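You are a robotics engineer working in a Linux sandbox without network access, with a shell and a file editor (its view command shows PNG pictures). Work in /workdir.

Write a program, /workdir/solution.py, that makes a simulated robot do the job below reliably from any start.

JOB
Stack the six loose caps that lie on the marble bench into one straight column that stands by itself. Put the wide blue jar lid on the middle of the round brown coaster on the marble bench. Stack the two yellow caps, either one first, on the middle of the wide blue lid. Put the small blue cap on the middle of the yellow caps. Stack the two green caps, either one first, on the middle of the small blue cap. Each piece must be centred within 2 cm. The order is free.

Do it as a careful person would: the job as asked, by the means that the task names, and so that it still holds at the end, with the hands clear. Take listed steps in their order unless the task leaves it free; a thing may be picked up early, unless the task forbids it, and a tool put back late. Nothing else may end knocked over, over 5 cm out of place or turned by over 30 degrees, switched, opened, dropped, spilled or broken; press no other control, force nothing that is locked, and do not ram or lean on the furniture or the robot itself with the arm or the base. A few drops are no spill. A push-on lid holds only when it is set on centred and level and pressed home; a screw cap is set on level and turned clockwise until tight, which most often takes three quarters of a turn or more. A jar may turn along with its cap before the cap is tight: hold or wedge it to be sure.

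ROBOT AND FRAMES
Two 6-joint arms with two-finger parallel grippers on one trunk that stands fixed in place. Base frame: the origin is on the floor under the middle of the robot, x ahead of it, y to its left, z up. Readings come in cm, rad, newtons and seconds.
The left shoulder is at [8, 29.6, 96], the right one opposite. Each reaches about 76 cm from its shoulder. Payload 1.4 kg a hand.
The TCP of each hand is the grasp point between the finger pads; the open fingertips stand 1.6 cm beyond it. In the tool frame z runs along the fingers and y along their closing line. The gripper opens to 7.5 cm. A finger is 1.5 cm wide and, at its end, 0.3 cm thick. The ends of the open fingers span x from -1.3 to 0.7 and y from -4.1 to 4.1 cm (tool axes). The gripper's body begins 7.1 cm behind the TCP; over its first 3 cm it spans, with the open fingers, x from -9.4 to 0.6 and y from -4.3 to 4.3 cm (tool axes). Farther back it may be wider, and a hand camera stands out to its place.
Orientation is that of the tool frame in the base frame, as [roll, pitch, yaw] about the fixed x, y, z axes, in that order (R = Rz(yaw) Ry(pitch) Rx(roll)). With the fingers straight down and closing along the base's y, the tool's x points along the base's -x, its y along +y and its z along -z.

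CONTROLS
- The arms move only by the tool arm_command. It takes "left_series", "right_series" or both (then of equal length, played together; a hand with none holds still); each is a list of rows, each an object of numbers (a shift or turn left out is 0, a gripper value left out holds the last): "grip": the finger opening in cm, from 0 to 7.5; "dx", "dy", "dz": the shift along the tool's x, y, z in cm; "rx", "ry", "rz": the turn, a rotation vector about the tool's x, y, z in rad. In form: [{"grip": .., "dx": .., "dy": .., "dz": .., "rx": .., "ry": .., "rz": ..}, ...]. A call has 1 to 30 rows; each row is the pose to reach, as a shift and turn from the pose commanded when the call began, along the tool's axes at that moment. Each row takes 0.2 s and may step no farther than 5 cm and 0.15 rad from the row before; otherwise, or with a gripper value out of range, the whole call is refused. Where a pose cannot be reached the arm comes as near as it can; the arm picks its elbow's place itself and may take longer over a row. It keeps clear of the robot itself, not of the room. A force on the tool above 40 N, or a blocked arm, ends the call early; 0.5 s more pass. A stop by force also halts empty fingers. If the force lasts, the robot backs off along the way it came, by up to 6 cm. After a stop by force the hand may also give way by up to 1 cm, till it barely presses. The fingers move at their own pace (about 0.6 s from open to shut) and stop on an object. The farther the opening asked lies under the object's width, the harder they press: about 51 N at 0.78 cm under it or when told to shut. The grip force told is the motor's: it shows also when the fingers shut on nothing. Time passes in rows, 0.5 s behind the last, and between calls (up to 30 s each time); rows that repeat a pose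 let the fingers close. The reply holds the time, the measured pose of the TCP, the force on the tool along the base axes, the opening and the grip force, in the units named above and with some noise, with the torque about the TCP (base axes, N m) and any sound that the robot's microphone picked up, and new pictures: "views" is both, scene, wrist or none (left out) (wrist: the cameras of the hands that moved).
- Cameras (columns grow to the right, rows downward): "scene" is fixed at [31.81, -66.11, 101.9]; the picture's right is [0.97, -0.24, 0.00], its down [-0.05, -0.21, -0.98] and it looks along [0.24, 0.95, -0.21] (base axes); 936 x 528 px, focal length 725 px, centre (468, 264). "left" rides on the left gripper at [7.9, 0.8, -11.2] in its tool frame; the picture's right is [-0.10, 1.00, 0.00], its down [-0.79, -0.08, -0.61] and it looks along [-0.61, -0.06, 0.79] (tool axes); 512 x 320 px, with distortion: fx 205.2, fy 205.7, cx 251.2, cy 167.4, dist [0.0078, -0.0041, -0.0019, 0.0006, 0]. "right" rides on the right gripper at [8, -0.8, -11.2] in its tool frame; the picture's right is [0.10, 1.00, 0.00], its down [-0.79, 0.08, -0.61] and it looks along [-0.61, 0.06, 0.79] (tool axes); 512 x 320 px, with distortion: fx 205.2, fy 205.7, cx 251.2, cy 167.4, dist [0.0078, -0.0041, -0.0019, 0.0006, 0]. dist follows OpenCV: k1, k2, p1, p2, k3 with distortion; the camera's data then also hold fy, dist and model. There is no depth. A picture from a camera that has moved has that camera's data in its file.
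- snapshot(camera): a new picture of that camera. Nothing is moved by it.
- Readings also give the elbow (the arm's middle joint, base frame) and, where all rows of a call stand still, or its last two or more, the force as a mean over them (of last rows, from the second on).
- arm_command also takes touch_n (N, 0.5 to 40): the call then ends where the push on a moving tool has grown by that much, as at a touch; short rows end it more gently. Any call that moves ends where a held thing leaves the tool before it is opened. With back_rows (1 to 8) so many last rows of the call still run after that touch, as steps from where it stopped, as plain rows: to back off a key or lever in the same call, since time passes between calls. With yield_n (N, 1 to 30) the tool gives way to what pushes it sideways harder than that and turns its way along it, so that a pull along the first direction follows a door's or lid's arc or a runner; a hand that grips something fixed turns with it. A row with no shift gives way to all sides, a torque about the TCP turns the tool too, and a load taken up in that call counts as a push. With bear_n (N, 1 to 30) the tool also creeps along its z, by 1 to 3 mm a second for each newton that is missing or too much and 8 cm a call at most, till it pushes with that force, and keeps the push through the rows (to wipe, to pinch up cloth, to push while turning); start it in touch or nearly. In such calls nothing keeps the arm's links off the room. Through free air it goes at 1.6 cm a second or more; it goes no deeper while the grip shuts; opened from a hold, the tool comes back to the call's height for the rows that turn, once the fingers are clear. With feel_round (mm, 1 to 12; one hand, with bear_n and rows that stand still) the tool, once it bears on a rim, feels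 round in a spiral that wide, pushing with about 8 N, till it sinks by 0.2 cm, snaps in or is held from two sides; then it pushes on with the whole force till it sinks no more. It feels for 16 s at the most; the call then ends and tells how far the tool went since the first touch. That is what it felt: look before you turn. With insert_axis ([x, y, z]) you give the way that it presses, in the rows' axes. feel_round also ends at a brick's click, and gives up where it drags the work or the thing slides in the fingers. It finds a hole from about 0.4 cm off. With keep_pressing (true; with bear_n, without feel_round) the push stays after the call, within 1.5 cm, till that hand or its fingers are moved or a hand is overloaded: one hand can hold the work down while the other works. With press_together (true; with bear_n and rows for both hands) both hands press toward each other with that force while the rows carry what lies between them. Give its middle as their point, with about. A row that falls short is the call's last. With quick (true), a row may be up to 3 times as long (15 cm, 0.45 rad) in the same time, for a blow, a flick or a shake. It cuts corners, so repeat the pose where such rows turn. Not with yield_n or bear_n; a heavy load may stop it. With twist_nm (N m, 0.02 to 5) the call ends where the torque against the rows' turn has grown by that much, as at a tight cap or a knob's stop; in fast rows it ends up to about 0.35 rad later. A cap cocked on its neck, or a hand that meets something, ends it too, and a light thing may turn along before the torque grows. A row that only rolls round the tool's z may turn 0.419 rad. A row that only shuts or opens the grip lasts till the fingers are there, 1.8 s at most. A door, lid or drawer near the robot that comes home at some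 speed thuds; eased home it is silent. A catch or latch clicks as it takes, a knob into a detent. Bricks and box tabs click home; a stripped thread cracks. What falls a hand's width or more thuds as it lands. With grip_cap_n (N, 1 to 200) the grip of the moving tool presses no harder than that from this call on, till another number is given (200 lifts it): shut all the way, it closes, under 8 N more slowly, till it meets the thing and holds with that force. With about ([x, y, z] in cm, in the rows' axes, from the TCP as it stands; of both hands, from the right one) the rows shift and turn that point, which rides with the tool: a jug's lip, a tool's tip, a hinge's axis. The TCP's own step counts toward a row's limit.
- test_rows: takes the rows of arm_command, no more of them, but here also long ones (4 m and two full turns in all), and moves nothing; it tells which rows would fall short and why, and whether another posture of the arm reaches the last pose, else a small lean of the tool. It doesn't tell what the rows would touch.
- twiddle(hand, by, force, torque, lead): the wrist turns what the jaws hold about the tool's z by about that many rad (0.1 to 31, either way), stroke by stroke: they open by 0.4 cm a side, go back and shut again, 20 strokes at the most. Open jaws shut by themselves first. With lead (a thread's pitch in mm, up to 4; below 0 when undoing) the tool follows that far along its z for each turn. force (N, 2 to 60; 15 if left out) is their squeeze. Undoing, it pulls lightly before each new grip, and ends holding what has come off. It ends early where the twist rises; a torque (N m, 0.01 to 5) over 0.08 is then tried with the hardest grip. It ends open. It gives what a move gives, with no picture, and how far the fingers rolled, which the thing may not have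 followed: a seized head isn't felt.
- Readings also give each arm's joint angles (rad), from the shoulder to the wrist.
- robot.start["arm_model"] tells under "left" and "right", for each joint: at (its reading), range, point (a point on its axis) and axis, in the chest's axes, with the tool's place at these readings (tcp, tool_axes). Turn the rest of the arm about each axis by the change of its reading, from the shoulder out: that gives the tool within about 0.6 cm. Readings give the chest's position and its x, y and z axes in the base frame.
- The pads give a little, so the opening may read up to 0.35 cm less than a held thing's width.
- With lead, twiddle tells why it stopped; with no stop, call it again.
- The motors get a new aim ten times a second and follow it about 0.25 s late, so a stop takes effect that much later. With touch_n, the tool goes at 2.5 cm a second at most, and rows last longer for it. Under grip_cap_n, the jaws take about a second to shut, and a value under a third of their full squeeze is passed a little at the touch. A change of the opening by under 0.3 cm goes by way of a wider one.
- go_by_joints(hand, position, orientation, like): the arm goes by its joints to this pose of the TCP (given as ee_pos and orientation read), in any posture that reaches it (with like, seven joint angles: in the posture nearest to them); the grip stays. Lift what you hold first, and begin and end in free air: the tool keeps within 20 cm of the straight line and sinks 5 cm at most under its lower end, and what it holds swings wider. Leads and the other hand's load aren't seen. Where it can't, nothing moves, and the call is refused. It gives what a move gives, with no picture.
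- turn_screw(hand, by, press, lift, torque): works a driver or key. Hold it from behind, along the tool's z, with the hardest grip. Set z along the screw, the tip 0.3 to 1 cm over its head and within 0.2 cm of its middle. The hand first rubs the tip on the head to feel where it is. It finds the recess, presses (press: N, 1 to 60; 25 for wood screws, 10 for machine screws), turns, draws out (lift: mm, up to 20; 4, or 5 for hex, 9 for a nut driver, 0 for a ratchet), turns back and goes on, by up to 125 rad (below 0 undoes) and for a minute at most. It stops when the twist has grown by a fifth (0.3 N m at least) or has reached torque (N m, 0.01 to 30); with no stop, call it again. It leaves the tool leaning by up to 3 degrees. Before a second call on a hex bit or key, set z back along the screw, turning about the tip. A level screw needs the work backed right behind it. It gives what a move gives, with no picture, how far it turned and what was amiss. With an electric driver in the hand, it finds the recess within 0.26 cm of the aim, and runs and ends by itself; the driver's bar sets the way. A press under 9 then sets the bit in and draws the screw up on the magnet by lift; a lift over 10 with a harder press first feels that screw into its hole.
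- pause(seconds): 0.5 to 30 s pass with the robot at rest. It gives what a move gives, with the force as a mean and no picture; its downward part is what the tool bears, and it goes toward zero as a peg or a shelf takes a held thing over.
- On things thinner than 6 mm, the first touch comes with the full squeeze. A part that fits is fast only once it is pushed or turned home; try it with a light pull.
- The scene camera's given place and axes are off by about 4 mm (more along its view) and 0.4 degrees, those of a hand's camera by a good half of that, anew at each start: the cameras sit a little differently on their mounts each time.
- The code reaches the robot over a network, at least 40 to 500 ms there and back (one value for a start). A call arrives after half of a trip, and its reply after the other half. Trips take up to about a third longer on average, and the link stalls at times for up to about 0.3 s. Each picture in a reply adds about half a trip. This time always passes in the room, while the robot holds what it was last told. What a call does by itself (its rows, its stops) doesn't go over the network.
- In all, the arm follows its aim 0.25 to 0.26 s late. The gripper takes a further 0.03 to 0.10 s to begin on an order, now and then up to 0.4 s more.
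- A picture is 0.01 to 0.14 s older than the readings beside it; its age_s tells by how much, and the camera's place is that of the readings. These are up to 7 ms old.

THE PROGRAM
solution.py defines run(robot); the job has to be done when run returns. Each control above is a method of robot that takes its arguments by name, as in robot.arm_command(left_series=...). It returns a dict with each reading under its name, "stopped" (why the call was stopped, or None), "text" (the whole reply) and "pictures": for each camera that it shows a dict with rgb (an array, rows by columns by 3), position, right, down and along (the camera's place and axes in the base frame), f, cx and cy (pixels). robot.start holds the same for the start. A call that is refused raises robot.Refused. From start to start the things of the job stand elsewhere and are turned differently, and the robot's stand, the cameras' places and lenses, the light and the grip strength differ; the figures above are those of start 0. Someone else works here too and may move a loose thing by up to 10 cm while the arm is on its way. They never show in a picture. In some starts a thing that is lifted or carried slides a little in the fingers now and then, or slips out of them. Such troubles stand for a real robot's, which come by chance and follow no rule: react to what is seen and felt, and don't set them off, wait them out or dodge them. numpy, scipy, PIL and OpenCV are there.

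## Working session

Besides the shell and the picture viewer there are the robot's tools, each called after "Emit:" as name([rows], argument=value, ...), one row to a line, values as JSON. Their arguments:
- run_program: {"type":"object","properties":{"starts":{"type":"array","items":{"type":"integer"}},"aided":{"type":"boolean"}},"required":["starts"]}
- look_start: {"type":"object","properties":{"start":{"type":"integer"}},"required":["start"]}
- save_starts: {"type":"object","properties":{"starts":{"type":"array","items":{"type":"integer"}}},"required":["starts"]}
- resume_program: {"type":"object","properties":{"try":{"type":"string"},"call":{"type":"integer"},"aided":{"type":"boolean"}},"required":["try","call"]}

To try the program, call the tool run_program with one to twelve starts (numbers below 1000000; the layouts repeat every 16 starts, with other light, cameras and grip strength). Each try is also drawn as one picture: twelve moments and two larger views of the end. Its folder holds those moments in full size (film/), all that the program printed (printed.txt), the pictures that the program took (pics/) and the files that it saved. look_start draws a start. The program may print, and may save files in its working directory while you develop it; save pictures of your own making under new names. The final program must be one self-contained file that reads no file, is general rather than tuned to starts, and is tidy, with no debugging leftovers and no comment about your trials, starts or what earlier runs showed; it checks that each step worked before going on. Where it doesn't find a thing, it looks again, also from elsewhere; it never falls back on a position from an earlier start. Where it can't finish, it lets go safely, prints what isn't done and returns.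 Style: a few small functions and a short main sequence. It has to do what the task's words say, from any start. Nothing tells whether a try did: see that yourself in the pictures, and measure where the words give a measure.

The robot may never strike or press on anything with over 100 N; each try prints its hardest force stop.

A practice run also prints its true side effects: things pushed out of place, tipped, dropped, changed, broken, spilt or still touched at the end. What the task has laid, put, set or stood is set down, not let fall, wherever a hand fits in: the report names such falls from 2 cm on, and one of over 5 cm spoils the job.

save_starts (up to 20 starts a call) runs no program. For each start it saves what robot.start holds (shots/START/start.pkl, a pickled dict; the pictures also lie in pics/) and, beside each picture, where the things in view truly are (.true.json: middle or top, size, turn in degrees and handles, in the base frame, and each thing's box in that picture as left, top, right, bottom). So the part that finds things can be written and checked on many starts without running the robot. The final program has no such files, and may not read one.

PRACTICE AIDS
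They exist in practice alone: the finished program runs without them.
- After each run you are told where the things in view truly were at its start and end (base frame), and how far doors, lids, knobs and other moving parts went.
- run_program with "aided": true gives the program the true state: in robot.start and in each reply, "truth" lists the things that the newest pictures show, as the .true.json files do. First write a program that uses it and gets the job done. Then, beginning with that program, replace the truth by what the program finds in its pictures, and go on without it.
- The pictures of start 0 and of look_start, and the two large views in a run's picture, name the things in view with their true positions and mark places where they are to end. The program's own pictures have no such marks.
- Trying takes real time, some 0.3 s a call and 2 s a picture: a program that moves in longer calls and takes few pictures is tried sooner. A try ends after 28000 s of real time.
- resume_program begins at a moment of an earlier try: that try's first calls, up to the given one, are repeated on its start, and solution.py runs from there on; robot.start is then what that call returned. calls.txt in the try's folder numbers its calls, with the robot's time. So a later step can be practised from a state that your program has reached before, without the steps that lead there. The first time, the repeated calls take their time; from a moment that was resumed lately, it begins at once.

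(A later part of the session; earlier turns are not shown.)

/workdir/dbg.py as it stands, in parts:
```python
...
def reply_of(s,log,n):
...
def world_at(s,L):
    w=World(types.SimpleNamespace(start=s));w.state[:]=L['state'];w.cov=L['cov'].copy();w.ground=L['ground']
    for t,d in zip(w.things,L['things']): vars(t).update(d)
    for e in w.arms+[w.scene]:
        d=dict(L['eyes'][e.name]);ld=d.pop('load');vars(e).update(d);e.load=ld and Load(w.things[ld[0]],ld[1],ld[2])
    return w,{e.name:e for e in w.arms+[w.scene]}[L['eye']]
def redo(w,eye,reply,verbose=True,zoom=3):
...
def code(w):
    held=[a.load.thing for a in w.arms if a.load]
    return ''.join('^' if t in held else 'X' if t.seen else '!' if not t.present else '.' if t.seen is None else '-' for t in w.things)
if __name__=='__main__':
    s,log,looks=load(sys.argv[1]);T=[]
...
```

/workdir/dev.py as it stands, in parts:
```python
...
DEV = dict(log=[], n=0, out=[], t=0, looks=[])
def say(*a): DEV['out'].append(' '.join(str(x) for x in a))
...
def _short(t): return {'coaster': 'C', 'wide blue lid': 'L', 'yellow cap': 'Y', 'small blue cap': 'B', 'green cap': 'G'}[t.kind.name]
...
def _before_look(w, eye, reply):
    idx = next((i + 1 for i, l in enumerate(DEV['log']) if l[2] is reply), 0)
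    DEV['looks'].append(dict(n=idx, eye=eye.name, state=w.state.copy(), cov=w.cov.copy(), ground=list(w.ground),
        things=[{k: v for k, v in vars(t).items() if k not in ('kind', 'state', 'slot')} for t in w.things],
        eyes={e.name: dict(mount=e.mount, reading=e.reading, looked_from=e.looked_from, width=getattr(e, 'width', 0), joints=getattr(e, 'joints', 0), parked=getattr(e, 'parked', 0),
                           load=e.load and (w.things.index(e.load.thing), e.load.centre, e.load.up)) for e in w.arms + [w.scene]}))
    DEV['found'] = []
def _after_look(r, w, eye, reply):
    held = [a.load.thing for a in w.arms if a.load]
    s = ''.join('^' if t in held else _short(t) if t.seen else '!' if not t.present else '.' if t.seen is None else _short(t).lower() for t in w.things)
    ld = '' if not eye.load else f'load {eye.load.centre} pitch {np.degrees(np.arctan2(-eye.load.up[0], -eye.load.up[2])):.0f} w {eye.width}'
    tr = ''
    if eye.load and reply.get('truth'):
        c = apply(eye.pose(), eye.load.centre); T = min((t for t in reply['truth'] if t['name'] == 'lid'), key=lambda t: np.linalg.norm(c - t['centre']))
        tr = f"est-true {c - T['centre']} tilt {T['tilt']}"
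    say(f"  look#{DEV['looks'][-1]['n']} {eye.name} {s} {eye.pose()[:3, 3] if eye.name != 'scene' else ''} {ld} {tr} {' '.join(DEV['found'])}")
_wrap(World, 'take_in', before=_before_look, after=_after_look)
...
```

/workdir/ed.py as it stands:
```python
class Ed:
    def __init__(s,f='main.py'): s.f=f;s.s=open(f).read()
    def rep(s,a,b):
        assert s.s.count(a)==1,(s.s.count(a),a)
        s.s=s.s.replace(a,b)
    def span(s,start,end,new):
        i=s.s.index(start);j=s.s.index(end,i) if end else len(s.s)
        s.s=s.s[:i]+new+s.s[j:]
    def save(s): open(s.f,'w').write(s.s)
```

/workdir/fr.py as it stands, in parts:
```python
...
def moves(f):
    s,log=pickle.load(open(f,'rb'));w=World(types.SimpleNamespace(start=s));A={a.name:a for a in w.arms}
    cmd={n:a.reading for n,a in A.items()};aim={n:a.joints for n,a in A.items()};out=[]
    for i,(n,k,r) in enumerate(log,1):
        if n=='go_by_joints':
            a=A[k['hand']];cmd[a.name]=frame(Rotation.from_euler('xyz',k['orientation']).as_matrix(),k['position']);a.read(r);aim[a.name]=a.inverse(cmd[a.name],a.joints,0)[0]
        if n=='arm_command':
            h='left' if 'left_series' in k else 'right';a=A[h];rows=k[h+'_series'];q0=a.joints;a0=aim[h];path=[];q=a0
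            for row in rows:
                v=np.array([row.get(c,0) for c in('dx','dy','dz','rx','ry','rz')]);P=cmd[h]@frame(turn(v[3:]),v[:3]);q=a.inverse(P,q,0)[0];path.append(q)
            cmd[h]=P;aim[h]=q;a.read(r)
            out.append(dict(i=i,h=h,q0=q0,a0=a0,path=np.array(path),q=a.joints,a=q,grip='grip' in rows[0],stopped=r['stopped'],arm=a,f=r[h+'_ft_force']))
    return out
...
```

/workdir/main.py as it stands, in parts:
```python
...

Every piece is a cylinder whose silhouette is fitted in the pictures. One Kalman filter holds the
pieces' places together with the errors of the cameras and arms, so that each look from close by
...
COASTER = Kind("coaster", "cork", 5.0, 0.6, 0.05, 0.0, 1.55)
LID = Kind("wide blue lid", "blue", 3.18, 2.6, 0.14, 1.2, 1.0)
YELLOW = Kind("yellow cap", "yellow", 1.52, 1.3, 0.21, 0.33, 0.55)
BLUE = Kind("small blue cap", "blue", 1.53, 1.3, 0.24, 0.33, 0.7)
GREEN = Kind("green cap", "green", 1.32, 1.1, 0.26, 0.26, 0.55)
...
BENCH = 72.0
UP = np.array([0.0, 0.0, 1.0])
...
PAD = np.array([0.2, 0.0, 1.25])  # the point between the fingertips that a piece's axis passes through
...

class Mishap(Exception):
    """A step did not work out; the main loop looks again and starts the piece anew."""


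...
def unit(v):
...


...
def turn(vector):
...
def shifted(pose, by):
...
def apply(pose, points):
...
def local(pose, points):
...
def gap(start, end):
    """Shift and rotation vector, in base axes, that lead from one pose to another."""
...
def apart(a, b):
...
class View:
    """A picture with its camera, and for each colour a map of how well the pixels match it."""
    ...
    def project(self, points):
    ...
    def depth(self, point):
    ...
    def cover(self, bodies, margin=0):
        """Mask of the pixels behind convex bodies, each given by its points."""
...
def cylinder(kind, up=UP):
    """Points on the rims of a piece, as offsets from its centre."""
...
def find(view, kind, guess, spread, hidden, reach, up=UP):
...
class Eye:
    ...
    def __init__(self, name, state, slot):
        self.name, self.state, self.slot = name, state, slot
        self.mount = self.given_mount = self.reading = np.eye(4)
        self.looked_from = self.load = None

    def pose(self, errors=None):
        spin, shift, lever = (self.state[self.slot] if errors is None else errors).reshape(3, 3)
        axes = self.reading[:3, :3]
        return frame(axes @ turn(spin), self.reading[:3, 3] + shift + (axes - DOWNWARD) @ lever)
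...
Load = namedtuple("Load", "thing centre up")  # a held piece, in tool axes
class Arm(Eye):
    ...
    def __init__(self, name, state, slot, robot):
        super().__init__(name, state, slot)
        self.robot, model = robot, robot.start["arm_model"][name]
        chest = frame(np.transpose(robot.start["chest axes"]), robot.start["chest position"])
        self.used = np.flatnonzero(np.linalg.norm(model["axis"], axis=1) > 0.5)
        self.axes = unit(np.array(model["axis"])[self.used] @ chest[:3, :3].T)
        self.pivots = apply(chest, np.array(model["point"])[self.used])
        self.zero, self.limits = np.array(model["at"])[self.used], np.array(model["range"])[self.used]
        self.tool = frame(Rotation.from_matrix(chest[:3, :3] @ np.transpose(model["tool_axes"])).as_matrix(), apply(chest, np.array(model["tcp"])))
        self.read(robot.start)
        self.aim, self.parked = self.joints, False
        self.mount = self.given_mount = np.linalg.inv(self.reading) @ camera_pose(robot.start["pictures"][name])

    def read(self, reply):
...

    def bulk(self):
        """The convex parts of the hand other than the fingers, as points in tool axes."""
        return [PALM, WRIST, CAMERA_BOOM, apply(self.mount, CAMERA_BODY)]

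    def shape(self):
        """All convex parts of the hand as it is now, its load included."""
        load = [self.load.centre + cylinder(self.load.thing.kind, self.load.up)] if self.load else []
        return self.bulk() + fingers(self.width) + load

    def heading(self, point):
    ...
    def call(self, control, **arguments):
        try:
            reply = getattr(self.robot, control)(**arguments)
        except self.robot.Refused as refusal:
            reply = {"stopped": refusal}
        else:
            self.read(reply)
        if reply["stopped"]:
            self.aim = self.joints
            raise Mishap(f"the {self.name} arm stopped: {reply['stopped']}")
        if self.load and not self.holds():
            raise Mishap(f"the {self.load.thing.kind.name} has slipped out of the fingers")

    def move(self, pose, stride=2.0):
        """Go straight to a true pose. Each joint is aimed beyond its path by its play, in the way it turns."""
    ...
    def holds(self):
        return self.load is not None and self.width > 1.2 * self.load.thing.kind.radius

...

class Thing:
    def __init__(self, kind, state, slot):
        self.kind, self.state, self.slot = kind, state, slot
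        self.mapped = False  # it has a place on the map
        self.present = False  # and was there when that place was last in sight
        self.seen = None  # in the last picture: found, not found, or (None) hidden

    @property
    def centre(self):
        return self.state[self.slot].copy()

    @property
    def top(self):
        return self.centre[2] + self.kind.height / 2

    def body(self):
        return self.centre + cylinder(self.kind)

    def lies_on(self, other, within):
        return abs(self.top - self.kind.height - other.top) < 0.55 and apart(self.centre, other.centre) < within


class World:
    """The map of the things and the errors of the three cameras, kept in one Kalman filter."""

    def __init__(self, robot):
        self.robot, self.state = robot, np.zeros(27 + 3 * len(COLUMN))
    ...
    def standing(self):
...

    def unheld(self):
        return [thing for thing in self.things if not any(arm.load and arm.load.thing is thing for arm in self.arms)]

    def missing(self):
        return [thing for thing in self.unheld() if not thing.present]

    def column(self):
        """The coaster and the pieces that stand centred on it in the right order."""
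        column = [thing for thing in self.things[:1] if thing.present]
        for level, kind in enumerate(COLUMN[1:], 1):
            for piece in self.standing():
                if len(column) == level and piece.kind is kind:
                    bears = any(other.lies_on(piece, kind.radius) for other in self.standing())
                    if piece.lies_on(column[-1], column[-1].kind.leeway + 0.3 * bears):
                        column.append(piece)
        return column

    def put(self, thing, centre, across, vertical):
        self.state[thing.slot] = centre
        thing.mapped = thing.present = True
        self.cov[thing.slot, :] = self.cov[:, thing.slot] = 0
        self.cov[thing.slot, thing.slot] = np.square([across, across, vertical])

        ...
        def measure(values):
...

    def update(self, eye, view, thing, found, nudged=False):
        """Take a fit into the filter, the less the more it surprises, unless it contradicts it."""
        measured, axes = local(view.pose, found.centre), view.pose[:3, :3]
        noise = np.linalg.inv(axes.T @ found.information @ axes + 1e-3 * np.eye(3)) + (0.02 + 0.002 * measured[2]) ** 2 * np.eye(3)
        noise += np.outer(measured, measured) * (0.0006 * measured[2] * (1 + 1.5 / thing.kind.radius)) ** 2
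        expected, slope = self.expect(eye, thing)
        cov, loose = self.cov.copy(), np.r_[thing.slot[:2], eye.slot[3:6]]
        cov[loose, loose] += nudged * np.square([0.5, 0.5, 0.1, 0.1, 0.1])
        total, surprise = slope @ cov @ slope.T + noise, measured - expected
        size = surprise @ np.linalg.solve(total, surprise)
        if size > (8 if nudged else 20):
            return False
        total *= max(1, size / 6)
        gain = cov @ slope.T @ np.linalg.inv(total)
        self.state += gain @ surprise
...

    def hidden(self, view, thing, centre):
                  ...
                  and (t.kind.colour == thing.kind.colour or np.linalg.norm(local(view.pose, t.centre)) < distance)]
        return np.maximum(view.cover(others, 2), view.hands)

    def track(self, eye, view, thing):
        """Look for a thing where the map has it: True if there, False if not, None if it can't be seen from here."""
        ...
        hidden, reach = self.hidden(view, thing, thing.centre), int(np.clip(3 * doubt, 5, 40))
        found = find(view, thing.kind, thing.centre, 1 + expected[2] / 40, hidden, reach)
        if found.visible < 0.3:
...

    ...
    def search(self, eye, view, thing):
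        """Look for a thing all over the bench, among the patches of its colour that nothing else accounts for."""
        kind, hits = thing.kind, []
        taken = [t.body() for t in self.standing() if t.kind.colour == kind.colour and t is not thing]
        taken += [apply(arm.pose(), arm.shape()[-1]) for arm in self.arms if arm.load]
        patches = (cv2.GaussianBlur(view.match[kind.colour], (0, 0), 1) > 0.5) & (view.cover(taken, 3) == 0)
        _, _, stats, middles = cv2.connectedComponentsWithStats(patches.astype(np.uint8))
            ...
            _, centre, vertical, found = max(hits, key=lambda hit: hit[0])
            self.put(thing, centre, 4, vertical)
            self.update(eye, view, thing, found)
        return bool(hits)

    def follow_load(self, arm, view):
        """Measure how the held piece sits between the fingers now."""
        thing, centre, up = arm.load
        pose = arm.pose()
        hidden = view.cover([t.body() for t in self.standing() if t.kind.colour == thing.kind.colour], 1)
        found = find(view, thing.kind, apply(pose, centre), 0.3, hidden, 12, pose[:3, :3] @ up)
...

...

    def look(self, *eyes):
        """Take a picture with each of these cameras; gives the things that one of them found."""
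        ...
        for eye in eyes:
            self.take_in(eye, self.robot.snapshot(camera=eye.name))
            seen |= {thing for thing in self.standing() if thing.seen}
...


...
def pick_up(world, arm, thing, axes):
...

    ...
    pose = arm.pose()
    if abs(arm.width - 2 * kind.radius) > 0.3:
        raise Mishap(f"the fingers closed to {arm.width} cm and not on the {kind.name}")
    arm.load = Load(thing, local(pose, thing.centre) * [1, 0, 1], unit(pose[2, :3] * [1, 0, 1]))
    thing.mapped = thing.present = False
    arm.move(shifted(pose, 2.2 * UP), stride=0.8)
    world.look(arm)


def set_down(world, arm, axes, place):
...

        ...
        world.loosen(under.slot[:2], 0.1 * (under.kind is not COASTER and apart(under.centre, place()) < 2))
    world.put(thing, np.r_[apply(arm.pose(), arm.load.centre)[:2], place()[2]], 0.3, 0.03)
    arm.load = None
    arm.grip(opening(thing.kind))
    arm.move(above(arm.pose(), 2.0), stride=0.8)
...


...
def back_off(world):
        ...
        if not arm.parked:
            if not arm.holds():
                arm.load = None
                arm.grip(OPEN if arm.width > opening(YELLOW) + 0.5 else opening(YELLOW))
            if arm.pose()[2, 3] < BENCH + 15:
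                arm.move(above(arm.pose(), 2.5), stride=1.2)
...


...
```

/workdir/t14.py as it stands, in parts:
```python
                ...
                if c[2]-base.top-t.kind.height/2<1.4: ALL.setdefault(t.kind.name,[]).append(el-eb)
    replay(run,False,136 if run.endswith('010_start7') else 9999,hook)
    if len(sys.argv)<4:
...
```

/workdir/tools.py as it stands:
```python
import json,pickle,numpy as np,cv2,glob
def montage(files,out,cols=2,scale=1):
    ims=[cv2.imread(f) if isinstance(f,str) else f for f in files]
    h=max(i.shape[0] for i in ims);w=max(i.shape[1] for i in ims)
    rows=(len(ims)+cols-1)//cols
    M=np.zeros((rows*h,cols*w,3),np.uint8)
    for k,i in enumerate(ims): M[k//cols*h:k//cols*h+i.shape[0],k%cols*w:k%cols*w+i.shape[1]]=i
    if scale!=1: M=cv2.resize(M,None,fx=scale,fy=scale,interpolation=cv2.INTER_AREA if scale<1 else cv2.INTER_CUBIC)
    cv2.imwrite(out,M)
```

```bash
cd /workdir && cat > e30.py <<'EOF'
from ed import Ed
e=Ed()
e.rep('''        self.looked_from = self.load = None

    def pose(self, errors=None):
        spin, shift, lever = (self.state[self.slot] if errors is None else errors).reshape(3, 3)
''','''
    def pose(self):
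        spin, shift, lever = self.state[self.slot].reshape(3, 3)
''')
e.rep('''        self.aim, self.parked = self.joints, False
        self.mount =''','''        self.aim, self.parked, self.held, self.last_seen_at = self.joints, False, None, self.reading
        self.mount =''')
e.rep('''    def bulk(self):
''','''    @property
    def load(self):
        return self.held and Load(self.held, self.state[self.held.slot], self.held.axis)

    def bulk(self):
''')
e.rep('''        load = [self.load.centre + cylinder(self.load.thing.kind, self.load.up)] if self.load else []
''','''        load = [local(self.pose(), self.held.body())] if self.held else []
''')
e.rep('''        if self.load and not self.holds():
            raise Mishap(f"the {self.load.thing.kind.name} has slipped''','''        if self.held and not self.holds():
            raise Mishap(f"the {self.held.kind.name} has slipped''')
e.rep('''self.load is not None and self.width > 1.2 * self.load.thing.kind.radius''','''self.held is not None and self.width > 1.2 * self.held.kind.radius''')
e.span('class Thing:','    def lies_on','''class Thing:
    """A piece or the coaster. The state holds its place in the base frame, or in tool axes while an arm has it."""

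    def __init__(self, kind, state, slot):
        self.kind, self.state, self.slot = kind, state, slot
        self.holder, self.axis = None, UP
        self.mapped = False  # it has a place on the map
        self.present = False  # and was there when that place was last in sight
        self.seen = None  # in the last picture: found, not found, or (None) hidden

    @property
    def centre(self):
        return apply(self.holder.pose(), self.state[self.slot]) if self.holder else self.state[self.slot]

    @property
    def up(self):
        return self.holder.pose()[:3, :3] @ self.axis if self.holder else UP

    @property
    def top(self):
        return self.centre[2] + self.kind.height / 2

    def body(self):
        return self.centre + cylinder(self.kind, self.up)

''')
e.span('    def unheld(self):','    def column(self):','''    def missing(self):
        return [thing for thing in self.things if not thing.present and not thing.holder]

''')
e.span('    def put(self','    def update(self','''    def pin(self, slots, values, doubts):
        """Set parts of the state anew, forgetting what was known of them."""
        self.state[slots] = values
        self.cov[slots, :] = self.cov[:, slots] = 0
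        self.cov[slots, slots] = np.square(doubts)

    def loosen(self, slots, doubts):
        self.cov[slots, slots] += np.square(doubts)

    def linear(self, measure, thing, *eyes):
        """A measure of the state, and how it changes with the thing's place and the eyes' errors."""
        value, slope = measure(), np.zeros((3, len(self.state)))
        for slot in np.concatenate([part.slot for part in (thing, *eyes) if part]):
            self.state[slot] += 1e-4
            slope[:, slot] = (measure() - value) / 1e-4
            self.state[slot] -= 1e-4
        return value, slope

    def restate(self, thing, arm, place):
        """Keep place() for the thing from now on, with the doubts that follow from the former ones."""
        change = np.eye(len(self.state))
        self.state[thing.slot], change[thing.slot] = self.linear(place, thing, arm)
        self.cov = change @ self.cov @ change.T

    def grasped(self, arm, thing):
        self.restate(thing, arm, lambda: local(arm.pose(), thing.centre))
        self.loosen(thing.slot, 0.1)
        self.pin(thing.slot[1], 0, 0.03)
        arm.held, thing.holder, thing.present, thing.axis = thing, arm, False, unit(arm.pose()[2, :3] * [1, 0, 1])

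    def released(self, arm, height=None):
        """The held piece now stands with its centre at this height, or is lost if none is given."""
        thing = arm.held
        self.restate(thing, arm, lambda: thing.centre)
        arm.held = thing.holder = None
        thing.mapped = thing.present = height is not None
        if thing.present:
            self.loosen(thing.slot[:2], 0.15)
            self.pin(thing.slot[2], height, 0.03)

    def expect(self, eye, thing):
        """The thing's centre in the camera's axes, and how that changes with the state."""
        return self.linear(lambda: local(eye.pose() @ eye.mount, thing.centre), thing, eye, thing.holder)

''')
e.rep('''(0.02 + 0.002 * measured[2]) ** 2''','''(NOISE[0] + NOISE[1] * measured[2]) ** 2''')
e.rep('''        cov, loose = self.cov.copy(), np.r_[thing.slot[:2], eye.slot[3:6]]
''','''        cov, loose = self.cov.copy(), np.r_[thing.slot[::2] if thing.holder else thing.slot[:2], eye.slot[3:6]]
''')
e.rep('''        return np.maximum(view.cover(others, 2), view.hands)
''','''        if thing.holder:
            pose = thing.holder.pose()
            parts = [apply(pose, part) for part in thing.holder.shape()[:-1]]
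            nearest = [part[np.linalg.norm(part - centre, axis=1).argmin()] for part in parts]
            return view.cover(others + [part for part, point in zip(parts, nearest) if view.depth(point) < view.depth(centre) - 0.7], 1)
        return np.maximum(view.cover(others, 2), view.hands)
''')
e.rep('''found = find(view, thing.kind, thing.centre, 1 + expected[2] / 40, hidden, reach)''','''found = find(view, thing.kind, thing.centre, 1 + expected[2] / 40, hidden, reach, thing.up)''')
e.rep('''            thing.present = True
            return True
''','''            thing.present = not thing.holder
            return True
''')
e.rep('''        taken = [t.body() for t in self.standing() if t.kind.colour == kind.colour and t is not thing]
        taken += [apply(arm.pose(), arm.shape()[-1]) for arm in self.arms if arm.load]
''','''        taken = [t.body() for t in self.things if t.holder or t.present and t.kind.colour == kind.colour and t is not thing]
''')
e.rep('''            self.put(thing, centre, 4, vertical)
''','''            self.pin(thing.slot, centre, [4, 4, vertical])
            thing.mapped = thing.present = True
''')
e.span('    def follow_load','    def look(self','''    def drift(self):
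        """Allow for what may have changed since the last picture: the arms' errors, and the places of the things."""
        for arm in self.arms:
            way = gap(arm.last_seen_at, arm.reading)
            far = np.linalg.norm(way[:3]) + 25 * np.linalg.norm(way[3:])
            if far > 0.05:
                self.loosen(arm.slot, np.repeat([0.001 + 0.00015 * far, 0.04 + 0.004 * far, 0], 3))
            if arm.held:
                self.loosen(arm.held.slot[::2], NOISE[2] + NOISE[3] * far)
            arm.last_seen_at = arm.reading
        for thing in self.things:
            thing.seen = None
            self.loosen(thing.slot[:2], 0.02)

    def take_in(self, eye, reply):
        view = eye.view(reply)
        self.drift()
        view.hands = np.maximum(*(view.cover([apply(arm.pose(), part) for part in arm.shape()], 2 if arm is eye else NOISE[4]) for arm in self.arms))
        for thing in sorted(self.things, key=lambda t: (bool(t.holder), t.kind is not LID, -t.kind.radius)):
            thing.seen = thing.mapped and self.track(eye, view, thing)
        for thing in sorted(self.things, key=lambda t: (-t.kind.radius, t.present)):
            if not thing.holder and (thing.seen is False or not thing.present):
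                thing.seen = self.search(eye, view, thing)

''')
e.rep('''    pose = arm.pose()
    if abs(arm.width''','''    if abs(arm.width''')
e.rep('''    arm.load = Load(thing, local(pose, thing.centre) * [1, 0, 1], unit(pose[2, :3] * [1, 0, 1]))
    thing.mapped = thing.present = False
    arm.move(shifted(pose, 2.2 * UP), stride=0.8)
    world.look(arm)''','''    world.grasped(arm, thing)
    arm.move(shifted(arm.pose(), 2.2 * UP), stride=0.8)
    world.look(arm, world.scene)''')
e.rep('''    world.put(thing, np.r_[apply(arm.pose(), arm.load.centre)[:2], place()[2]], 0.3, 0.03)
    arm.load = None
''','''    world.released(arm, place()[2])
''')
e.rep('''            if not arm.holds():
                arm.load = None
''','''            if not arm.holds():
                if arm.held:
                    world.released(arm)
''')
e.rep('''class Mishap(''','''NOISE = [0.02, 0.002, 0.02, 0.004, 8]


class Mishap(''')
e.save()
EOF
python e30.py && cat > replay.py <<'EOF'
"""replay.py [-v] RUN... : run the present perception over a log, and compare with the truth"""
from dbg import *
KN=[LID,COASTER,YELLOW,YELLOW,BLUE,GREEN,GREEN]
def truths(s,log):
    f=lambda r:[t for t in r.get('truth',[]) if t['name'] in('lid','coaster')]
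    P=[np.array(t['centre']) for t in f(s)];size=[max(t['size']) for t in f(s)];out=[list(P)]
    for _,_,r in log:
        tr=f(r);used=set();ui=set()
        for d,i,j in sorted((np.linalg.norm(P[i]-t['centre'])+(100 if abs(max(t['size'])-size[i])>.3 else 0),i,j) for i in range(len(P)) for j,t in enumerate(tr)):
            if i not in ui and j not in used: ui.add(i);used.add(j);P[i]=np.array(tr[j]['centre'])
        out.append(list(P))
    return out
def replay(run,verbose=False,upto=9999,hook=None,data=None):
    s,log,looks=data or load(run);w=World(types.SimpleNamespace(start=s));A={a.name:a for a in w.arms};done=0;odd=[]
    for L in looks:
        if L['n']>upto: break
        for n in range(done+1,L['n']+1):
            name,k,r=log[n-1]
            if name=='snapshot': continue
            a=A[k.get('hand') or ('left' if 'left_series' in k else 'right')];g=k.get(a.name+'_series',[{}])[0].get('grip')
            if g and a.held:
                if a.holds():
                    t=a.held;c=t.centre;base=max([x for x in w.standing() if apart(x.centre,c)<x.kind.radius],key=lambda x:x.top,default=None)
                    for u in w.standing(): w.loosen(u.slot[:2],.1*(u.kind is not COASTER and apart(u.centre,c)<2))
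                    w.released(a,(base.top if base else BENCH)+t.kind.height/2)
                else: w.released(a)
            a.read(r)
            if g==0 and a.width>1:
                w.grasped(a,min((x for x in w.standing() if x.kind is not COASTER),key=lambda t:np.linalg.norm(t.centre-apply(a.pose(),PAD))))
        done=max(done,L['n'])
        for a in w.arms: a.mount=L['eyes'][a.name]['mount']
        eye=A.get(L['eye'],w.scene);before=[(t.present,t.centre) for t in w.things]
        if hook: hook(w,eye,L,reply_of(s,log,L['n']))
        else: w.take_in(eye,reply_of(s,log,L['n']))
        c=code(w);jump=[f'{t.kind.name}{t.centre}' for t,(p,q) in zip(w.things,before) if L['n'] and t.present and (not p or np.linalg.norm(t.centre-q)>.7)]
        if '-' in c or '!' in c or 'v' in c or jump: odd.append(f"{L['n']}{eye.name[0]}:{c}{jump or ''}")
        if verbose: print(L['n'],eye.name,c,jump or '',*[a.load.centre for a in w.arms if a.held])
    return w,odd
if __name__=='__main__':
    v='-v' in sys.argv
    for run in [a for a in sys.argv[1:] if a!='-v']:
        w,odd=replay(run,v);print(run,'col',len(w.column()),odd[:12])
EOF
python - <<'EOF'
from ed import Ed
e=Ed('dbg.py')
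e.span("    for t,d in zip(w.things","    return w,{","""    E={e.name:e for e in w.arms+[w.scene]}
    for t,d in zip(w.things,L['things']):
        vars(t).update(d);t.holder=E.get(d.get('holder'))
        if t.holder: t.holder.held=t
    for e in E.values(): vars(e).update(L['eyes'][e.name])
""")
e.span("    held=[a.load.thing","if __name__","""    return ''.join(('^' if t.seen else '~' if t.seen is None else 'v') if t.holder else 'X' if t.seen else '!' if not t.present else '.' if t.seen is None else '-' for t in w.things)
""")
e.save()
e=Ed('dev.py')
e.span("        things=[{k","    DEV['found'] = []","""        things=[dict({k: v for k, v in vars(t).items() if k not in ('kind', 'state', 'slot')}, holder=t.holder and t.holder.name) for t in w.things],
        eyes={e.name: {k: v for k, v in vars(e).items() if k in ('mount', 'reading', 'last_seen_at', 'width', 'joints', 'parked')} for e in w.arms + [w.scene]}))
""")
e.span("    held = [a.load","    say(f\"  look#","""    s = ''.join(('^' if t.seen else '~' if t.seen is None else 'v') if t.holder else _short(t) if t.seen else '!' if not t.present else '.' if t.seen is None else _short(t).lower() for t in w.things)
    ld = tr = ''
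    for a in w.arms:
        if a.held:
            ld = f'load {a.load.centre} pitch {np.degrees(np.arctan2(-a.load.up[0], -a.load.up[2])):.0f}'
            if reply.get('truth'):
                c = a.held.centre; T = min((t for t in reply['truth'] if t['name'] == 'lid'), key=lambda t: np.linalg.norm(c - t['centre']))
                tr = f"est-true {c - T['centre']} tilt {T['tilt']}"
""")
e.save()
EOF
cat > t15.py <<'EOF'
from replay import *
UPTO={'010_start7':136,'013_start48':268}
def score(runs,verbose=False):
    ALL=[];S=[];O=[];C=[];SEEN={}
    for run in runs:
        data=s,log,looks=load(run);T=truths(s,log)
        def true(n,c,kind): return min((p for p,k in zip(T[n],KN) if k is kind),key=lambda p:np.linalg.norm(p-c))
        def hook(w,eye,L,r):
            w.take_in(eye,r);n=L['n'];col=w.column();a=next((a for a in w.arms if a.held),None)
            if len(col)>1 and not a:
                e=[x.centre-true(n,x.centre,x.kind) for x in col];C.append(e[1]-e[0]);S.extend(np.diff(e[1:],axis=0))
            if a:
                t=a.held;c=t.centre;SEEN.setdefault(eye is a,[]).append(t.seen)
                base=max([x for x in w.standing() if apart(x.centre,c)<3.5 and x.top<c[2]],key=lambda x:x.top,default=None)
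                if base and c[2]-base.top-t.kind.height/2<1.4:
                    ALL.append(turn([0,0,-a.heading(c)])@(c-true(n,c,t.kind)-base.centre+true(n,base.centre,base.kind)))
                    if verbose and abs(ALL[-1]).max()>.22: print(run,n,eye.name,t.kind.name,code(w),ALL[-1])
        O+=[run[-2:]+':'+o for o in replay(run,False,UPTO.get(run[5:],9999),hook,data)[1] if not o.startswith(('6l','0s'))]
    f=lambda A:f"mean {np.round(10*np.mean(A,0),1)} rms {np.round(10*np.sqrt(np.mean(np.square(A),0)),1)} max {np.round(10*np.abs(A).max(0),1)}"
    print('load',f(ALL),'\n  column',f(S),'| lid-coaster',f(C),'\n ',{('wrist' if k else 'scene'):[v.count(x) for x in (True,None,False)] for k,v in SEEN.items()},len(O),O[:10])
if __name__=='__main__': score([a for a in sys.argv[1:] if a!='-v'],'-v' in sys.argv)
EOF
time python t15.py runs/013_start48 runs/013_start44 runs/013_start19 runs/013_start31
```

```text
load mean [ 0.2 -0.1 -0.4] rms [1.  0.5 0.7] max [2.2 1.3 1.5] 
  column mean [ 0.1 -0.   0.3] rms [0.5 0.5 0.6] max [1.4 1.8 1.2] | lid-coaster mean [-0.3  0.4 -0. ] rms [0.5 0.7 0.1] max [1.7 1.9 0.2] 
  {'wrist': [175, 0, 10], 'scene': [29, 0, 0]} 11 ['19:90l:XXXvX.X', '19:92l:XXXvX.X', '19:99l:XXXvX.X', '19:106l:XXXvX.X', '19:113l:XXXvX.X', '19:120l:XXXvX.X', '19:125l:XXXvX.X', '19:127l:XXXvX.X', '19:139l:XXXvX.X', '19:141l:XXXvX.X']
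real	0m22.810s
user	0m22.570s
sys	0m0.252s
```

```bash
cd /workdir && cat > rv.py <<'EOF'
"""rv.py RUN n.. : replay with present code and draw these looks"""
from replay import *
run=glob.glob('runs/'+sys.argv[1]+'*')[0];N=list(map(int,sys.argv[2:]));T=[]
def hook(w,eye,L,r):
    if L['n'] not in N: return w.take_in(eye,r)
    print('look',L['n'],eye.name)
    z=6 if eye.name=='scene' else 3
    ims,rec=redo(w,eye,r,zoom=z);print('  ->',code(w))
    held=next((t for t in w.things if t.holder),w.things[1]);c=np.int32((rec[0][5].project(held.centre)[0]+.5)*z)
    for im in ims:
        im=cv2.copyMakeBorder(im,400,400,400,400,0);T.append(im[c[1]+200:c[1]+600,c[0]+150:c[0]+650])
replay(run,False,max(N),hook)
montage(T,'v/a.png',2 if len(T)<5 else 4,1 if len(T)<5 else .8)
EOF
python rv.py 013_start19 86 90 92 83
```

```text
look 83 left
    wide blue lid guess [60.6  -2.8  73.87] fit-guess [0.08 0.   0.07] vis 0.81 agr 1.00 reach 5 depth 1.003
    coaster guess [60.34 -2.95 72.28] fit-guess [ 0.1  -0.06  0.04] vis 0.69 agr 0.98 reach 5 depth 1.005
    small blue cap guess [ 59.86 -15.01  72.64] fit-guess [ 0.12 -0.32 -0.04] vis 0.77 agr 1.00 reach 5 depth 1.009
    yellow cap guess [60.93 -2.79 75.84] fit-guess [-0.23  0.38  0.11] vis 1.00 agr 0.92 reach 5 depth 0.983
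    yellow cap guess [59.87 14.92 74.75] fit-guess [ 0.11 -0.03  0.03] vis 1.00 agr 0.98 reach 5 depth 1.007
  -> XXX^X..
look 86 left
    wide blue lid guess [60.63 -2.8  73.87] fit-guess [-0.02 -0.02  0.08] vis 0.84 agr 1.00 reach 6 depth 0.999
    coaster guess [60.37 -2.95 72.28] fit-guess [ 0.   -0.06  0.03] vis 0.58 agr 0.92 reach 5 depth 1.001
    small blue cap guess [ 59.87 -15.01  72.64] fit-guess [-0.11  0.1   0.13] vis 1.00 agr 1.00 reach 5 depth 0.993
    yellow cap guess [60.95 -2.78 75.84] fit-guess [-0.09  0.08  0.09] vis 1.00 agr 1.00 reach 5 depth 0.992
    green cap guess [ 49.93 -15.03  72.55] fit-guess [-0.07  0.09  0.13] vis 1.00 agr 1.00 reach 5 depth 0.992
    yellow cap guess [59.07 -1.76 80.96] fit-guess [ 0.    0.01 -0.04] vis 1.00 agr 0.59 reach 5 depth 1.000
  -> XXX^X.X
look 90 left
    wide blue lid guess [60.62 -2.78 73.87] fit-guess [ 0.12  0.13 -0.03] vis 0.83 agr 1.00 reach 5 depth 1.002
    coaster guess [60.39 -2.98 72.28] fit-guess [ 0.14  0.06 -0.05] vis 0.75 agr 0.85 reach 5 depth 1.006
    small blue cap guess [ 59.92 -15.03  72.64] fit-guess [-0.02  0.22  0.09] vis 1.00 agr 1.00 reach 5 depth 0.993
    yellow cap guess [60.97 -2.8  75.84] fit-guess [-0.09  0.14  0.09] vis 0.73 agr 0.98 reach 5 depth 0.989
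    green cap guess [ 49.93 -15.05  72.55] fit-guess [0.01 0.29 0.16] vis 0.64 agr 1.00 reach 5 depth 0.987
    yellow cap guess [60.3  -2.48 78.36] fit-guess [-0.27  0.18 -0.66] vis 0.66 agr 0.48 reach 5 depth 0.988
  -> XXXvX.X
look 92 left
    wide blue lid guess [60.64 -2.77 73.87] fit-guess [ 0.07  0.08 -0.01] vis 0.83 agr 0.98 reach 5 depth 1.001
    coaster guess [60.42 -2.97 72.28] fit-guess [ 0.12 -0.01 -0.08] vis 0.73 agr 0.85 reach 5 depth 1.008
    small blue cap guess [ 59.96 -15.02  72.64] fit-guess [-0.05  0.21  0.1 ] vis 1.00 agr 1.00 reach 5 depth 0.992
    yellow cap guess [60.98 -2.79 75.84] fit-guess [-0.42  0.33  0.31] vis 0.61 agr 0.97 reach 5 depth 0.961
    green cap guess [ 49.97 -15.03  72.55] fit-guess [-0.    0.3   0.15] vis 0.45 agr 1.00 reach 5 depth 0.986
    yellow cap guess [60.88 -2.84 77.39] fit-guess [-0.01  0.03 -0.78] vis 0.50 agr 0.59 reach 5 depth 1.009
  -> XXXvX.X
```

View /workdir/v/a.png

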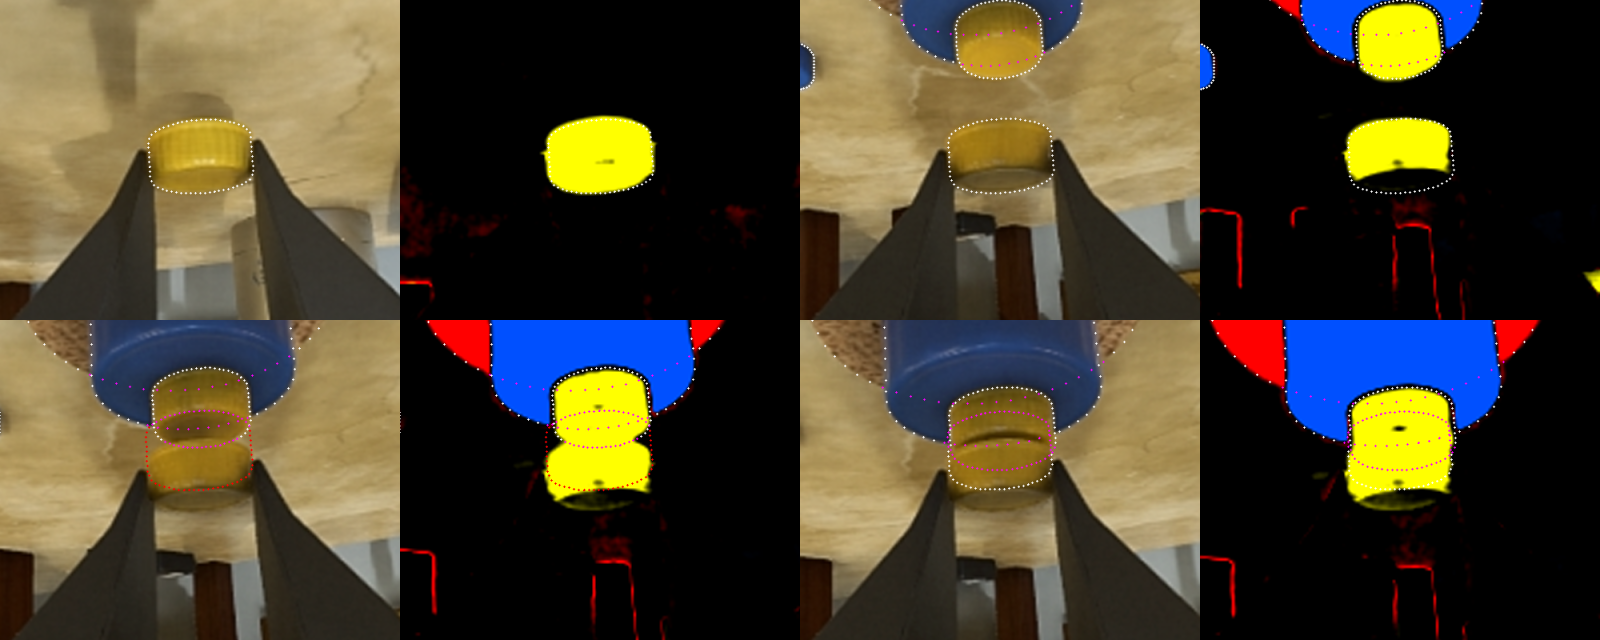

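```bash
cd /workdir && python - <<'EOF'
from replay import *
s,log,looks=load('013_start19')
r=reply_of(s,log,90);v=View(r['pictures']['left'])
lg=np.log(cv2.GaussianBlur(v.rgb,(0,0),.8)+6);red,blue,light=lg[...,0]-lg[...,1],lg[...,2]-lg[...,1],lg.max(2)
m=(abs(red - 0.13) < 0.12) & (abs(blue + 0.42) < 0.2) & (light > 4.3)
red,blue,light=(x-np.median(x[m]) for x in (red,blue,light))
w=World(types.SimpleNamespace(start=s));a=w.arms[0];v.pose=a.mount;c=np.int32(v.project(np.array([.28,0,1.25]))[0]);print(c)
for dy in range(0,20,2): print(dy,v.rgb[c[1]+dy,c[0]],'%.2f %.2f %.2f'%(red[c[1]+dy,c[0]],blue[c[1]+dy,c[0]],light[c[1]+dy,c[0]]),'%.2f'%v.match['yellow'][c[1]+dy,c[0]])
EOF
```

```text
[250 145]
0 [124.  96.  27.] 0.12 -0.71 -0.18 1.00
2 [130. 105.  47.] 0.09 -0.45 -0.20 0.67
4 [90. 69. 19.] 0.11 -0.57 -0.44 1.00
6 [86. 70. 33.] 0.07 -0.32 -0.54 0.22
8 [81. 65. 31.] 0.07 -0.29 -0.60 0.13
10 [81. 66. 30.] 0.07 -0.29 -0.58 0.13
12 [91. 75. 37.] 0.07 -0.30 -0.54 0.15
14 [88. 72. 36.] 0.06 -0.20 -0.49 0.00
16 [118. 103.  71.] 0.02 0.01 -0.26 0.00
18 [125. 108.  72.] 0.02 0.01 -0.19 0.00
```

```bash
cd /workdir && cat > tune.py <<'EOF'
import sys,glob,main,t15
from multiprocessing import Pool
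import os
RUNS=sorted(glob.glob('runs/013*'))+['runs/012_start32','runs/012_start30','runs/012_start22','runs/012_start17']
def job(cfg):
    import io,contextlib,cv2
    cv2.setNumThreads(1)
    main.NOISE[:]=cfg;b=io.StringIO()
    with contextlib.redirect_stdout(b): t15.score(RUNS)
    return f'{cfg}\n{b.getvalue()}'
if __name__=='__main__':
    with Pool(2) as p:
        for r in p.imap(job,eval(sys.argv[1])): print(r[:700],flush=True)
EOF
export OMP_NUM_THREADS=1 OPENBLAS_NUM_THREADS=1; time python tune.py "[[.02,.002,.02,.004,8],[.03,.0007,.02,.004,8],[.03,.0007,.02,.004,4],[.04,.0003,.02,.002,4]]"
```

```text
[0.02, 0.002, 0.02, 0.004, 8]
load mean [ 0.4 -0.1 -0.4] rms [1.2 0.6 0.7] max [5.9 1.8 2.2] 
  column mean [ 0.1 -0.   0.3] rms [0.7 0.6 0.6] max [6.9 3.5 1.4] | lid-coaster mean [-0.4  0.2 -0. ] rms [0.6 0.6 0.1] max [1.7 2.4 0.2] 
  {'wrist': [535, 0, 10], 'scene': [93, 0, 0]} 16 ['18:26l:XX-XXXX', '19:90l:XXXvX.X', '19:92l:XXXvX.X', '19:99l:XXXvX.X', '19:106l:XXXvX.X', '19:113l:XXXvX.X', '19:120l:XXXvX.X', '19:125l:XXXvX.X', '19:127l:XXXvX.X', '19:139l:XXXvX.X']

[0.03, 0.0007, 0.02, 0.004, 8]
load mean [ 0.4 -0.1 -0.4] rms [1.2 0.5 0.7] max [6.9 1.8 2.4] 
  column mean [ 0.  -0.   0.3] rms [0.7 0.5 0.7] max [7.2 3.7 1.4] | lid-coaster mean [-0.2  0.2 -0.1] rms [0.5 0.6 0.1] max [1.6 1.7 0.3] 
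  {'wrist': [535, 0, 10], 'scene': [93, 0, 0]} 18 ['18:26l:XX-XXXX', '19:90l:XXXvX.X', '19:92l:XXXvX.X', '19:99l:XXXvX.X', '19:106l:XXXvX.X', '19:113l:XXXvX.X', '19:120l:XXXvX.X', '19:125l:XXXvX.X', '19:127l:XXXvX.X', '19:139l:XXXvX.X']

[0.03, 0.0007, 0.02, 0.004, 4]
load mean [ 0.4 -0.1 -0.4] rms [1.2 0.5 0.7] max [7.  1.8 2.4] 
  column mean [ 0.  -0.   0.3] rms [0.7 0.5 0.7] max [7.2 3.7 1.4] | lid-coaster mean [-0.2  0.2 -0.1] rms [0.5 0.6 0.1] max [1.7 1.7 0.3] 
  {'wrist': [535, 0, 10], 'scene': [93, 0, 0]} 17 ['18:26l:XX-XXXX', '19:90l:XXXvX.X', '19:92l:XXXvX.X', '19:99l:XXXvX.X', '19:106l:XXXvX.X', '19:113l:XXXvX.X', '19:120l:XXXvX.X', '19:125l:XXXvX.X', '19:127l:XXXvX.X', '19:139l:XXXvX.X']

[0.04, 0.0003, 0.02, 0.002, 4]
load mean [ 0.4 -0.1 -0.4] rms [1.  0.5 0.7] max [4.2 1.8 1.8] 
  column mean [ 0.  -0.   0.3] rms [0.6 0.5 0.6] max [4.4 3.9 1.3] | lid-coaster mean [-0.2  0.2 -0.1] rms [0.5 0.5 0.1] max [1.8 1.6 0.3] 
  {'wrist': [534, 1, 10], 'scene': [93, 0, 0]} 17 ['18:26l:XX-XXXX', '19:90l:XXXvX.X', '19:92l:XXXvX.X', '19:99l:XXXvX.X', '19:106l:XXXvX.X', '19:113l:XXXvX.X', '19:120l:XXXvX.X', '19:125l:XXXvX.X', '19:127l:XXXvX.X', '19:139l:XXXvX.X']

real	2m10.870s
user	4m16.567s
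sys	0m1.523s
```

```bash
cd /workdir && sed -i 's/^NOISE = .*/NOISE = [0.04, 0.0003, 0.02, 0.002, 4]/' main.py && export OMP_NUM_THREADS=1 OPENBLAS_NUM_THREADS=1; (python t15.py -v runs/013_start{18,19,21,26,27,29,31} > o1.txt &) ; python t15.py -v runs/013_start{39,44,48} runs/012_start{32,30,22,17} | cut -c1-250; sleep 3; cut -c1-250 o1.txt
```

```text
runs/012_start32 158 left small blue cap XXXX^.. [0.42 0.   0.08]
runs/012_start32 162 left small blue cap XXXX^.. [ 0.28 -0.06 -0.12]
load mean [ 0.8 -0.  -0.5] rms [1.2 0.5 0.8] max [4.2 1.6 1.6] 
  column mean [0.1 0.  0.3] rms [0.7 0.5 0.7] max [3.5 2.3 1.3] | lid-coaster mean [-0.3  0.1 -0.1] rms [0.6 0.6 0.1] max [1.8 1.6 0.3] 
  {'wrist': [284, 1, 0], 'scene': [49, 0, 0]} 3 ['32:167l:XXX-X..', '32:171l:.XX-X..', '22:151r:XXX..-X']
runs/013_start26 66 left yellow cap XX^.X.. [-0.23 -0.04  0.07]
runs/013_start26 73 left yellow cap XX^.X.. [-0.23 -0.01  0.13]
load mean [-0.1 -0.1 -0.3] rms [0.8 0.6 0.7] max [2.3 1.8 1.8] 
  column mean [ 0.  -0.   0.3] rms [0.5 0.5 0.6] max [4.4 3.9 1.2] | lid-coaster mean [-0.1  0.2 -0.1] rms [0.4 0.5 0.1] max [1.2 1.2 0.3] 
  {'wrist': [250, 0, 10], 'scene': [44, 0, 0]} 14 ['18:26l:XX-XXXX', '19:90l:XXXvX.X', '19:92l:XXXvX.X', '19:99l:XXXvX.X', '19:106l:XXXvX.X', '19:113l:XXXvX.X', '19:120l:XXXvX.X', '19:125l:XXXvX.X', '19:127l:XXXvX.X', '19:139l:XXXvX.X']
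```

```bash
cd /workdir && python rv.py 012_start32 156 158 162 167 | cut -c1-150
```

```text
look 156 left
    wide blue lid guess [72.13  6.7  73.89] fit-guess [ 0.05 -0.05 -0.01] vis 0.84 agr 1.00 reach 5 depth 1.004
    coaster guess [73.11  6.77 72.3 ] fit-guess [ 0.23 -0.03 -0.13] vis 0.42 agr 0.81 reach 5 depth 1.014
    yellow cap guess [72.35  6.53 75.91] fit-guess [-0.2   0.08  0.07] vis 0.59 agr 1.00 reach 5 depth 0.986
    yellow cap guess [72.36  6.58 77.16] fit-guess [-0.16  0.09 -0.02] vis 0.56 agr 0.97 reach 5 depth 0.988
    small blue cap guess [71.66  6.79 79.64] fit-guess [-0.09  0.03  0.01] vis 1.00 agr 0.86 reach 5 depth 0.994
  -> XXXX^..
look 158 left
    wide blue lid guess [72.14  6.68 73.89] fit-guess [ 0.04 -0.04 -0.03] vis 0.84 agr 1.00 reach 5 depth 1.003
    coaster guess [73.13  6.77 72.3 ] fit-guess [ 0.24 -0.08 -0.15] vis 0.44 agr 0.89 reach 5 depth 1.016
    yellow cap guess [72.35  6.53 75.91] fit-guess [-0.2   0.09  0.06] vis 0.61 agr 1.00 reach 5 depth 0.985
    yellow cap guess [72.36  6.59 77.16] fit-guess [-0.25  0.1  -0.33] vis 0.50 agr 0.81 reach 5 depth 0.980
    small blue cap guess [72.33  6.58 79.17] fit-guess [-0.09  0.03 -0.05] vis 1.00 agr 0.84 reach 5 depth 0.994
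  -> XXXX^..
look 162 left
    wide blue lid guess [72.14  6.67 73.89] fit-guess [0.09 0.   0.21] vis 0.84 agr 1.00 reach 5 depth 1.007
    coaster guess [73.13  6.77 72.3 ] fit-guess [-0.   -0.04  0.04] vis 0.42 agr 0.81 reach 5 depth 1.001
    yellow cap guess [72.35  6.53 75.91] fit-guess [-0.28  0.14  0.14] vis 0.55 agr 0.97 reach 5 depth 0.979
    yellow cap guess [71.8   6.79 77.16] fit-guess [ 0.44 -0.13  0.02] vis 0.42 agr 0.85 reach 10 depth 1.033
    small blue cap guess [72.44  6.67 78.94] fit-guess [-0.05  0.02  0.  ] vis 0.97 agr 0.84 reach 5 depth 0.996
  -> XXXX^..
look 167 left
    wide blue lid guess [72.16  6.65 73.89] fit-guess [-0.07  0.04  0.14] vis 0.73 agr 1.00 reach 5 depth 0.996
    coaster guess [73.11  6.76 72.3 ] fit-guess [-0.07 -0.    0.01] vis 0.36 agr 0.87 reach 5 depth 0.997
    small blue cap guess [72.59  6.66 78.46] fit-guess [-0.12  0.02  0.12] vis 0.61 agr 1.00 reach 5 depth 0.994
    yellow cap guess [72.33  6.52 75.91] fit-guess [-0.46  0.2   0.27] vis 0.53 agr 1.00 reach 5 depth 0.973
    yellow cap guess [72.09  6.72 77.15] fit-guess [-0.76  0.27 -0.42] vis 0.38 agr 0.67 reach 5 depth 0.955
  -> XXX-X..
```

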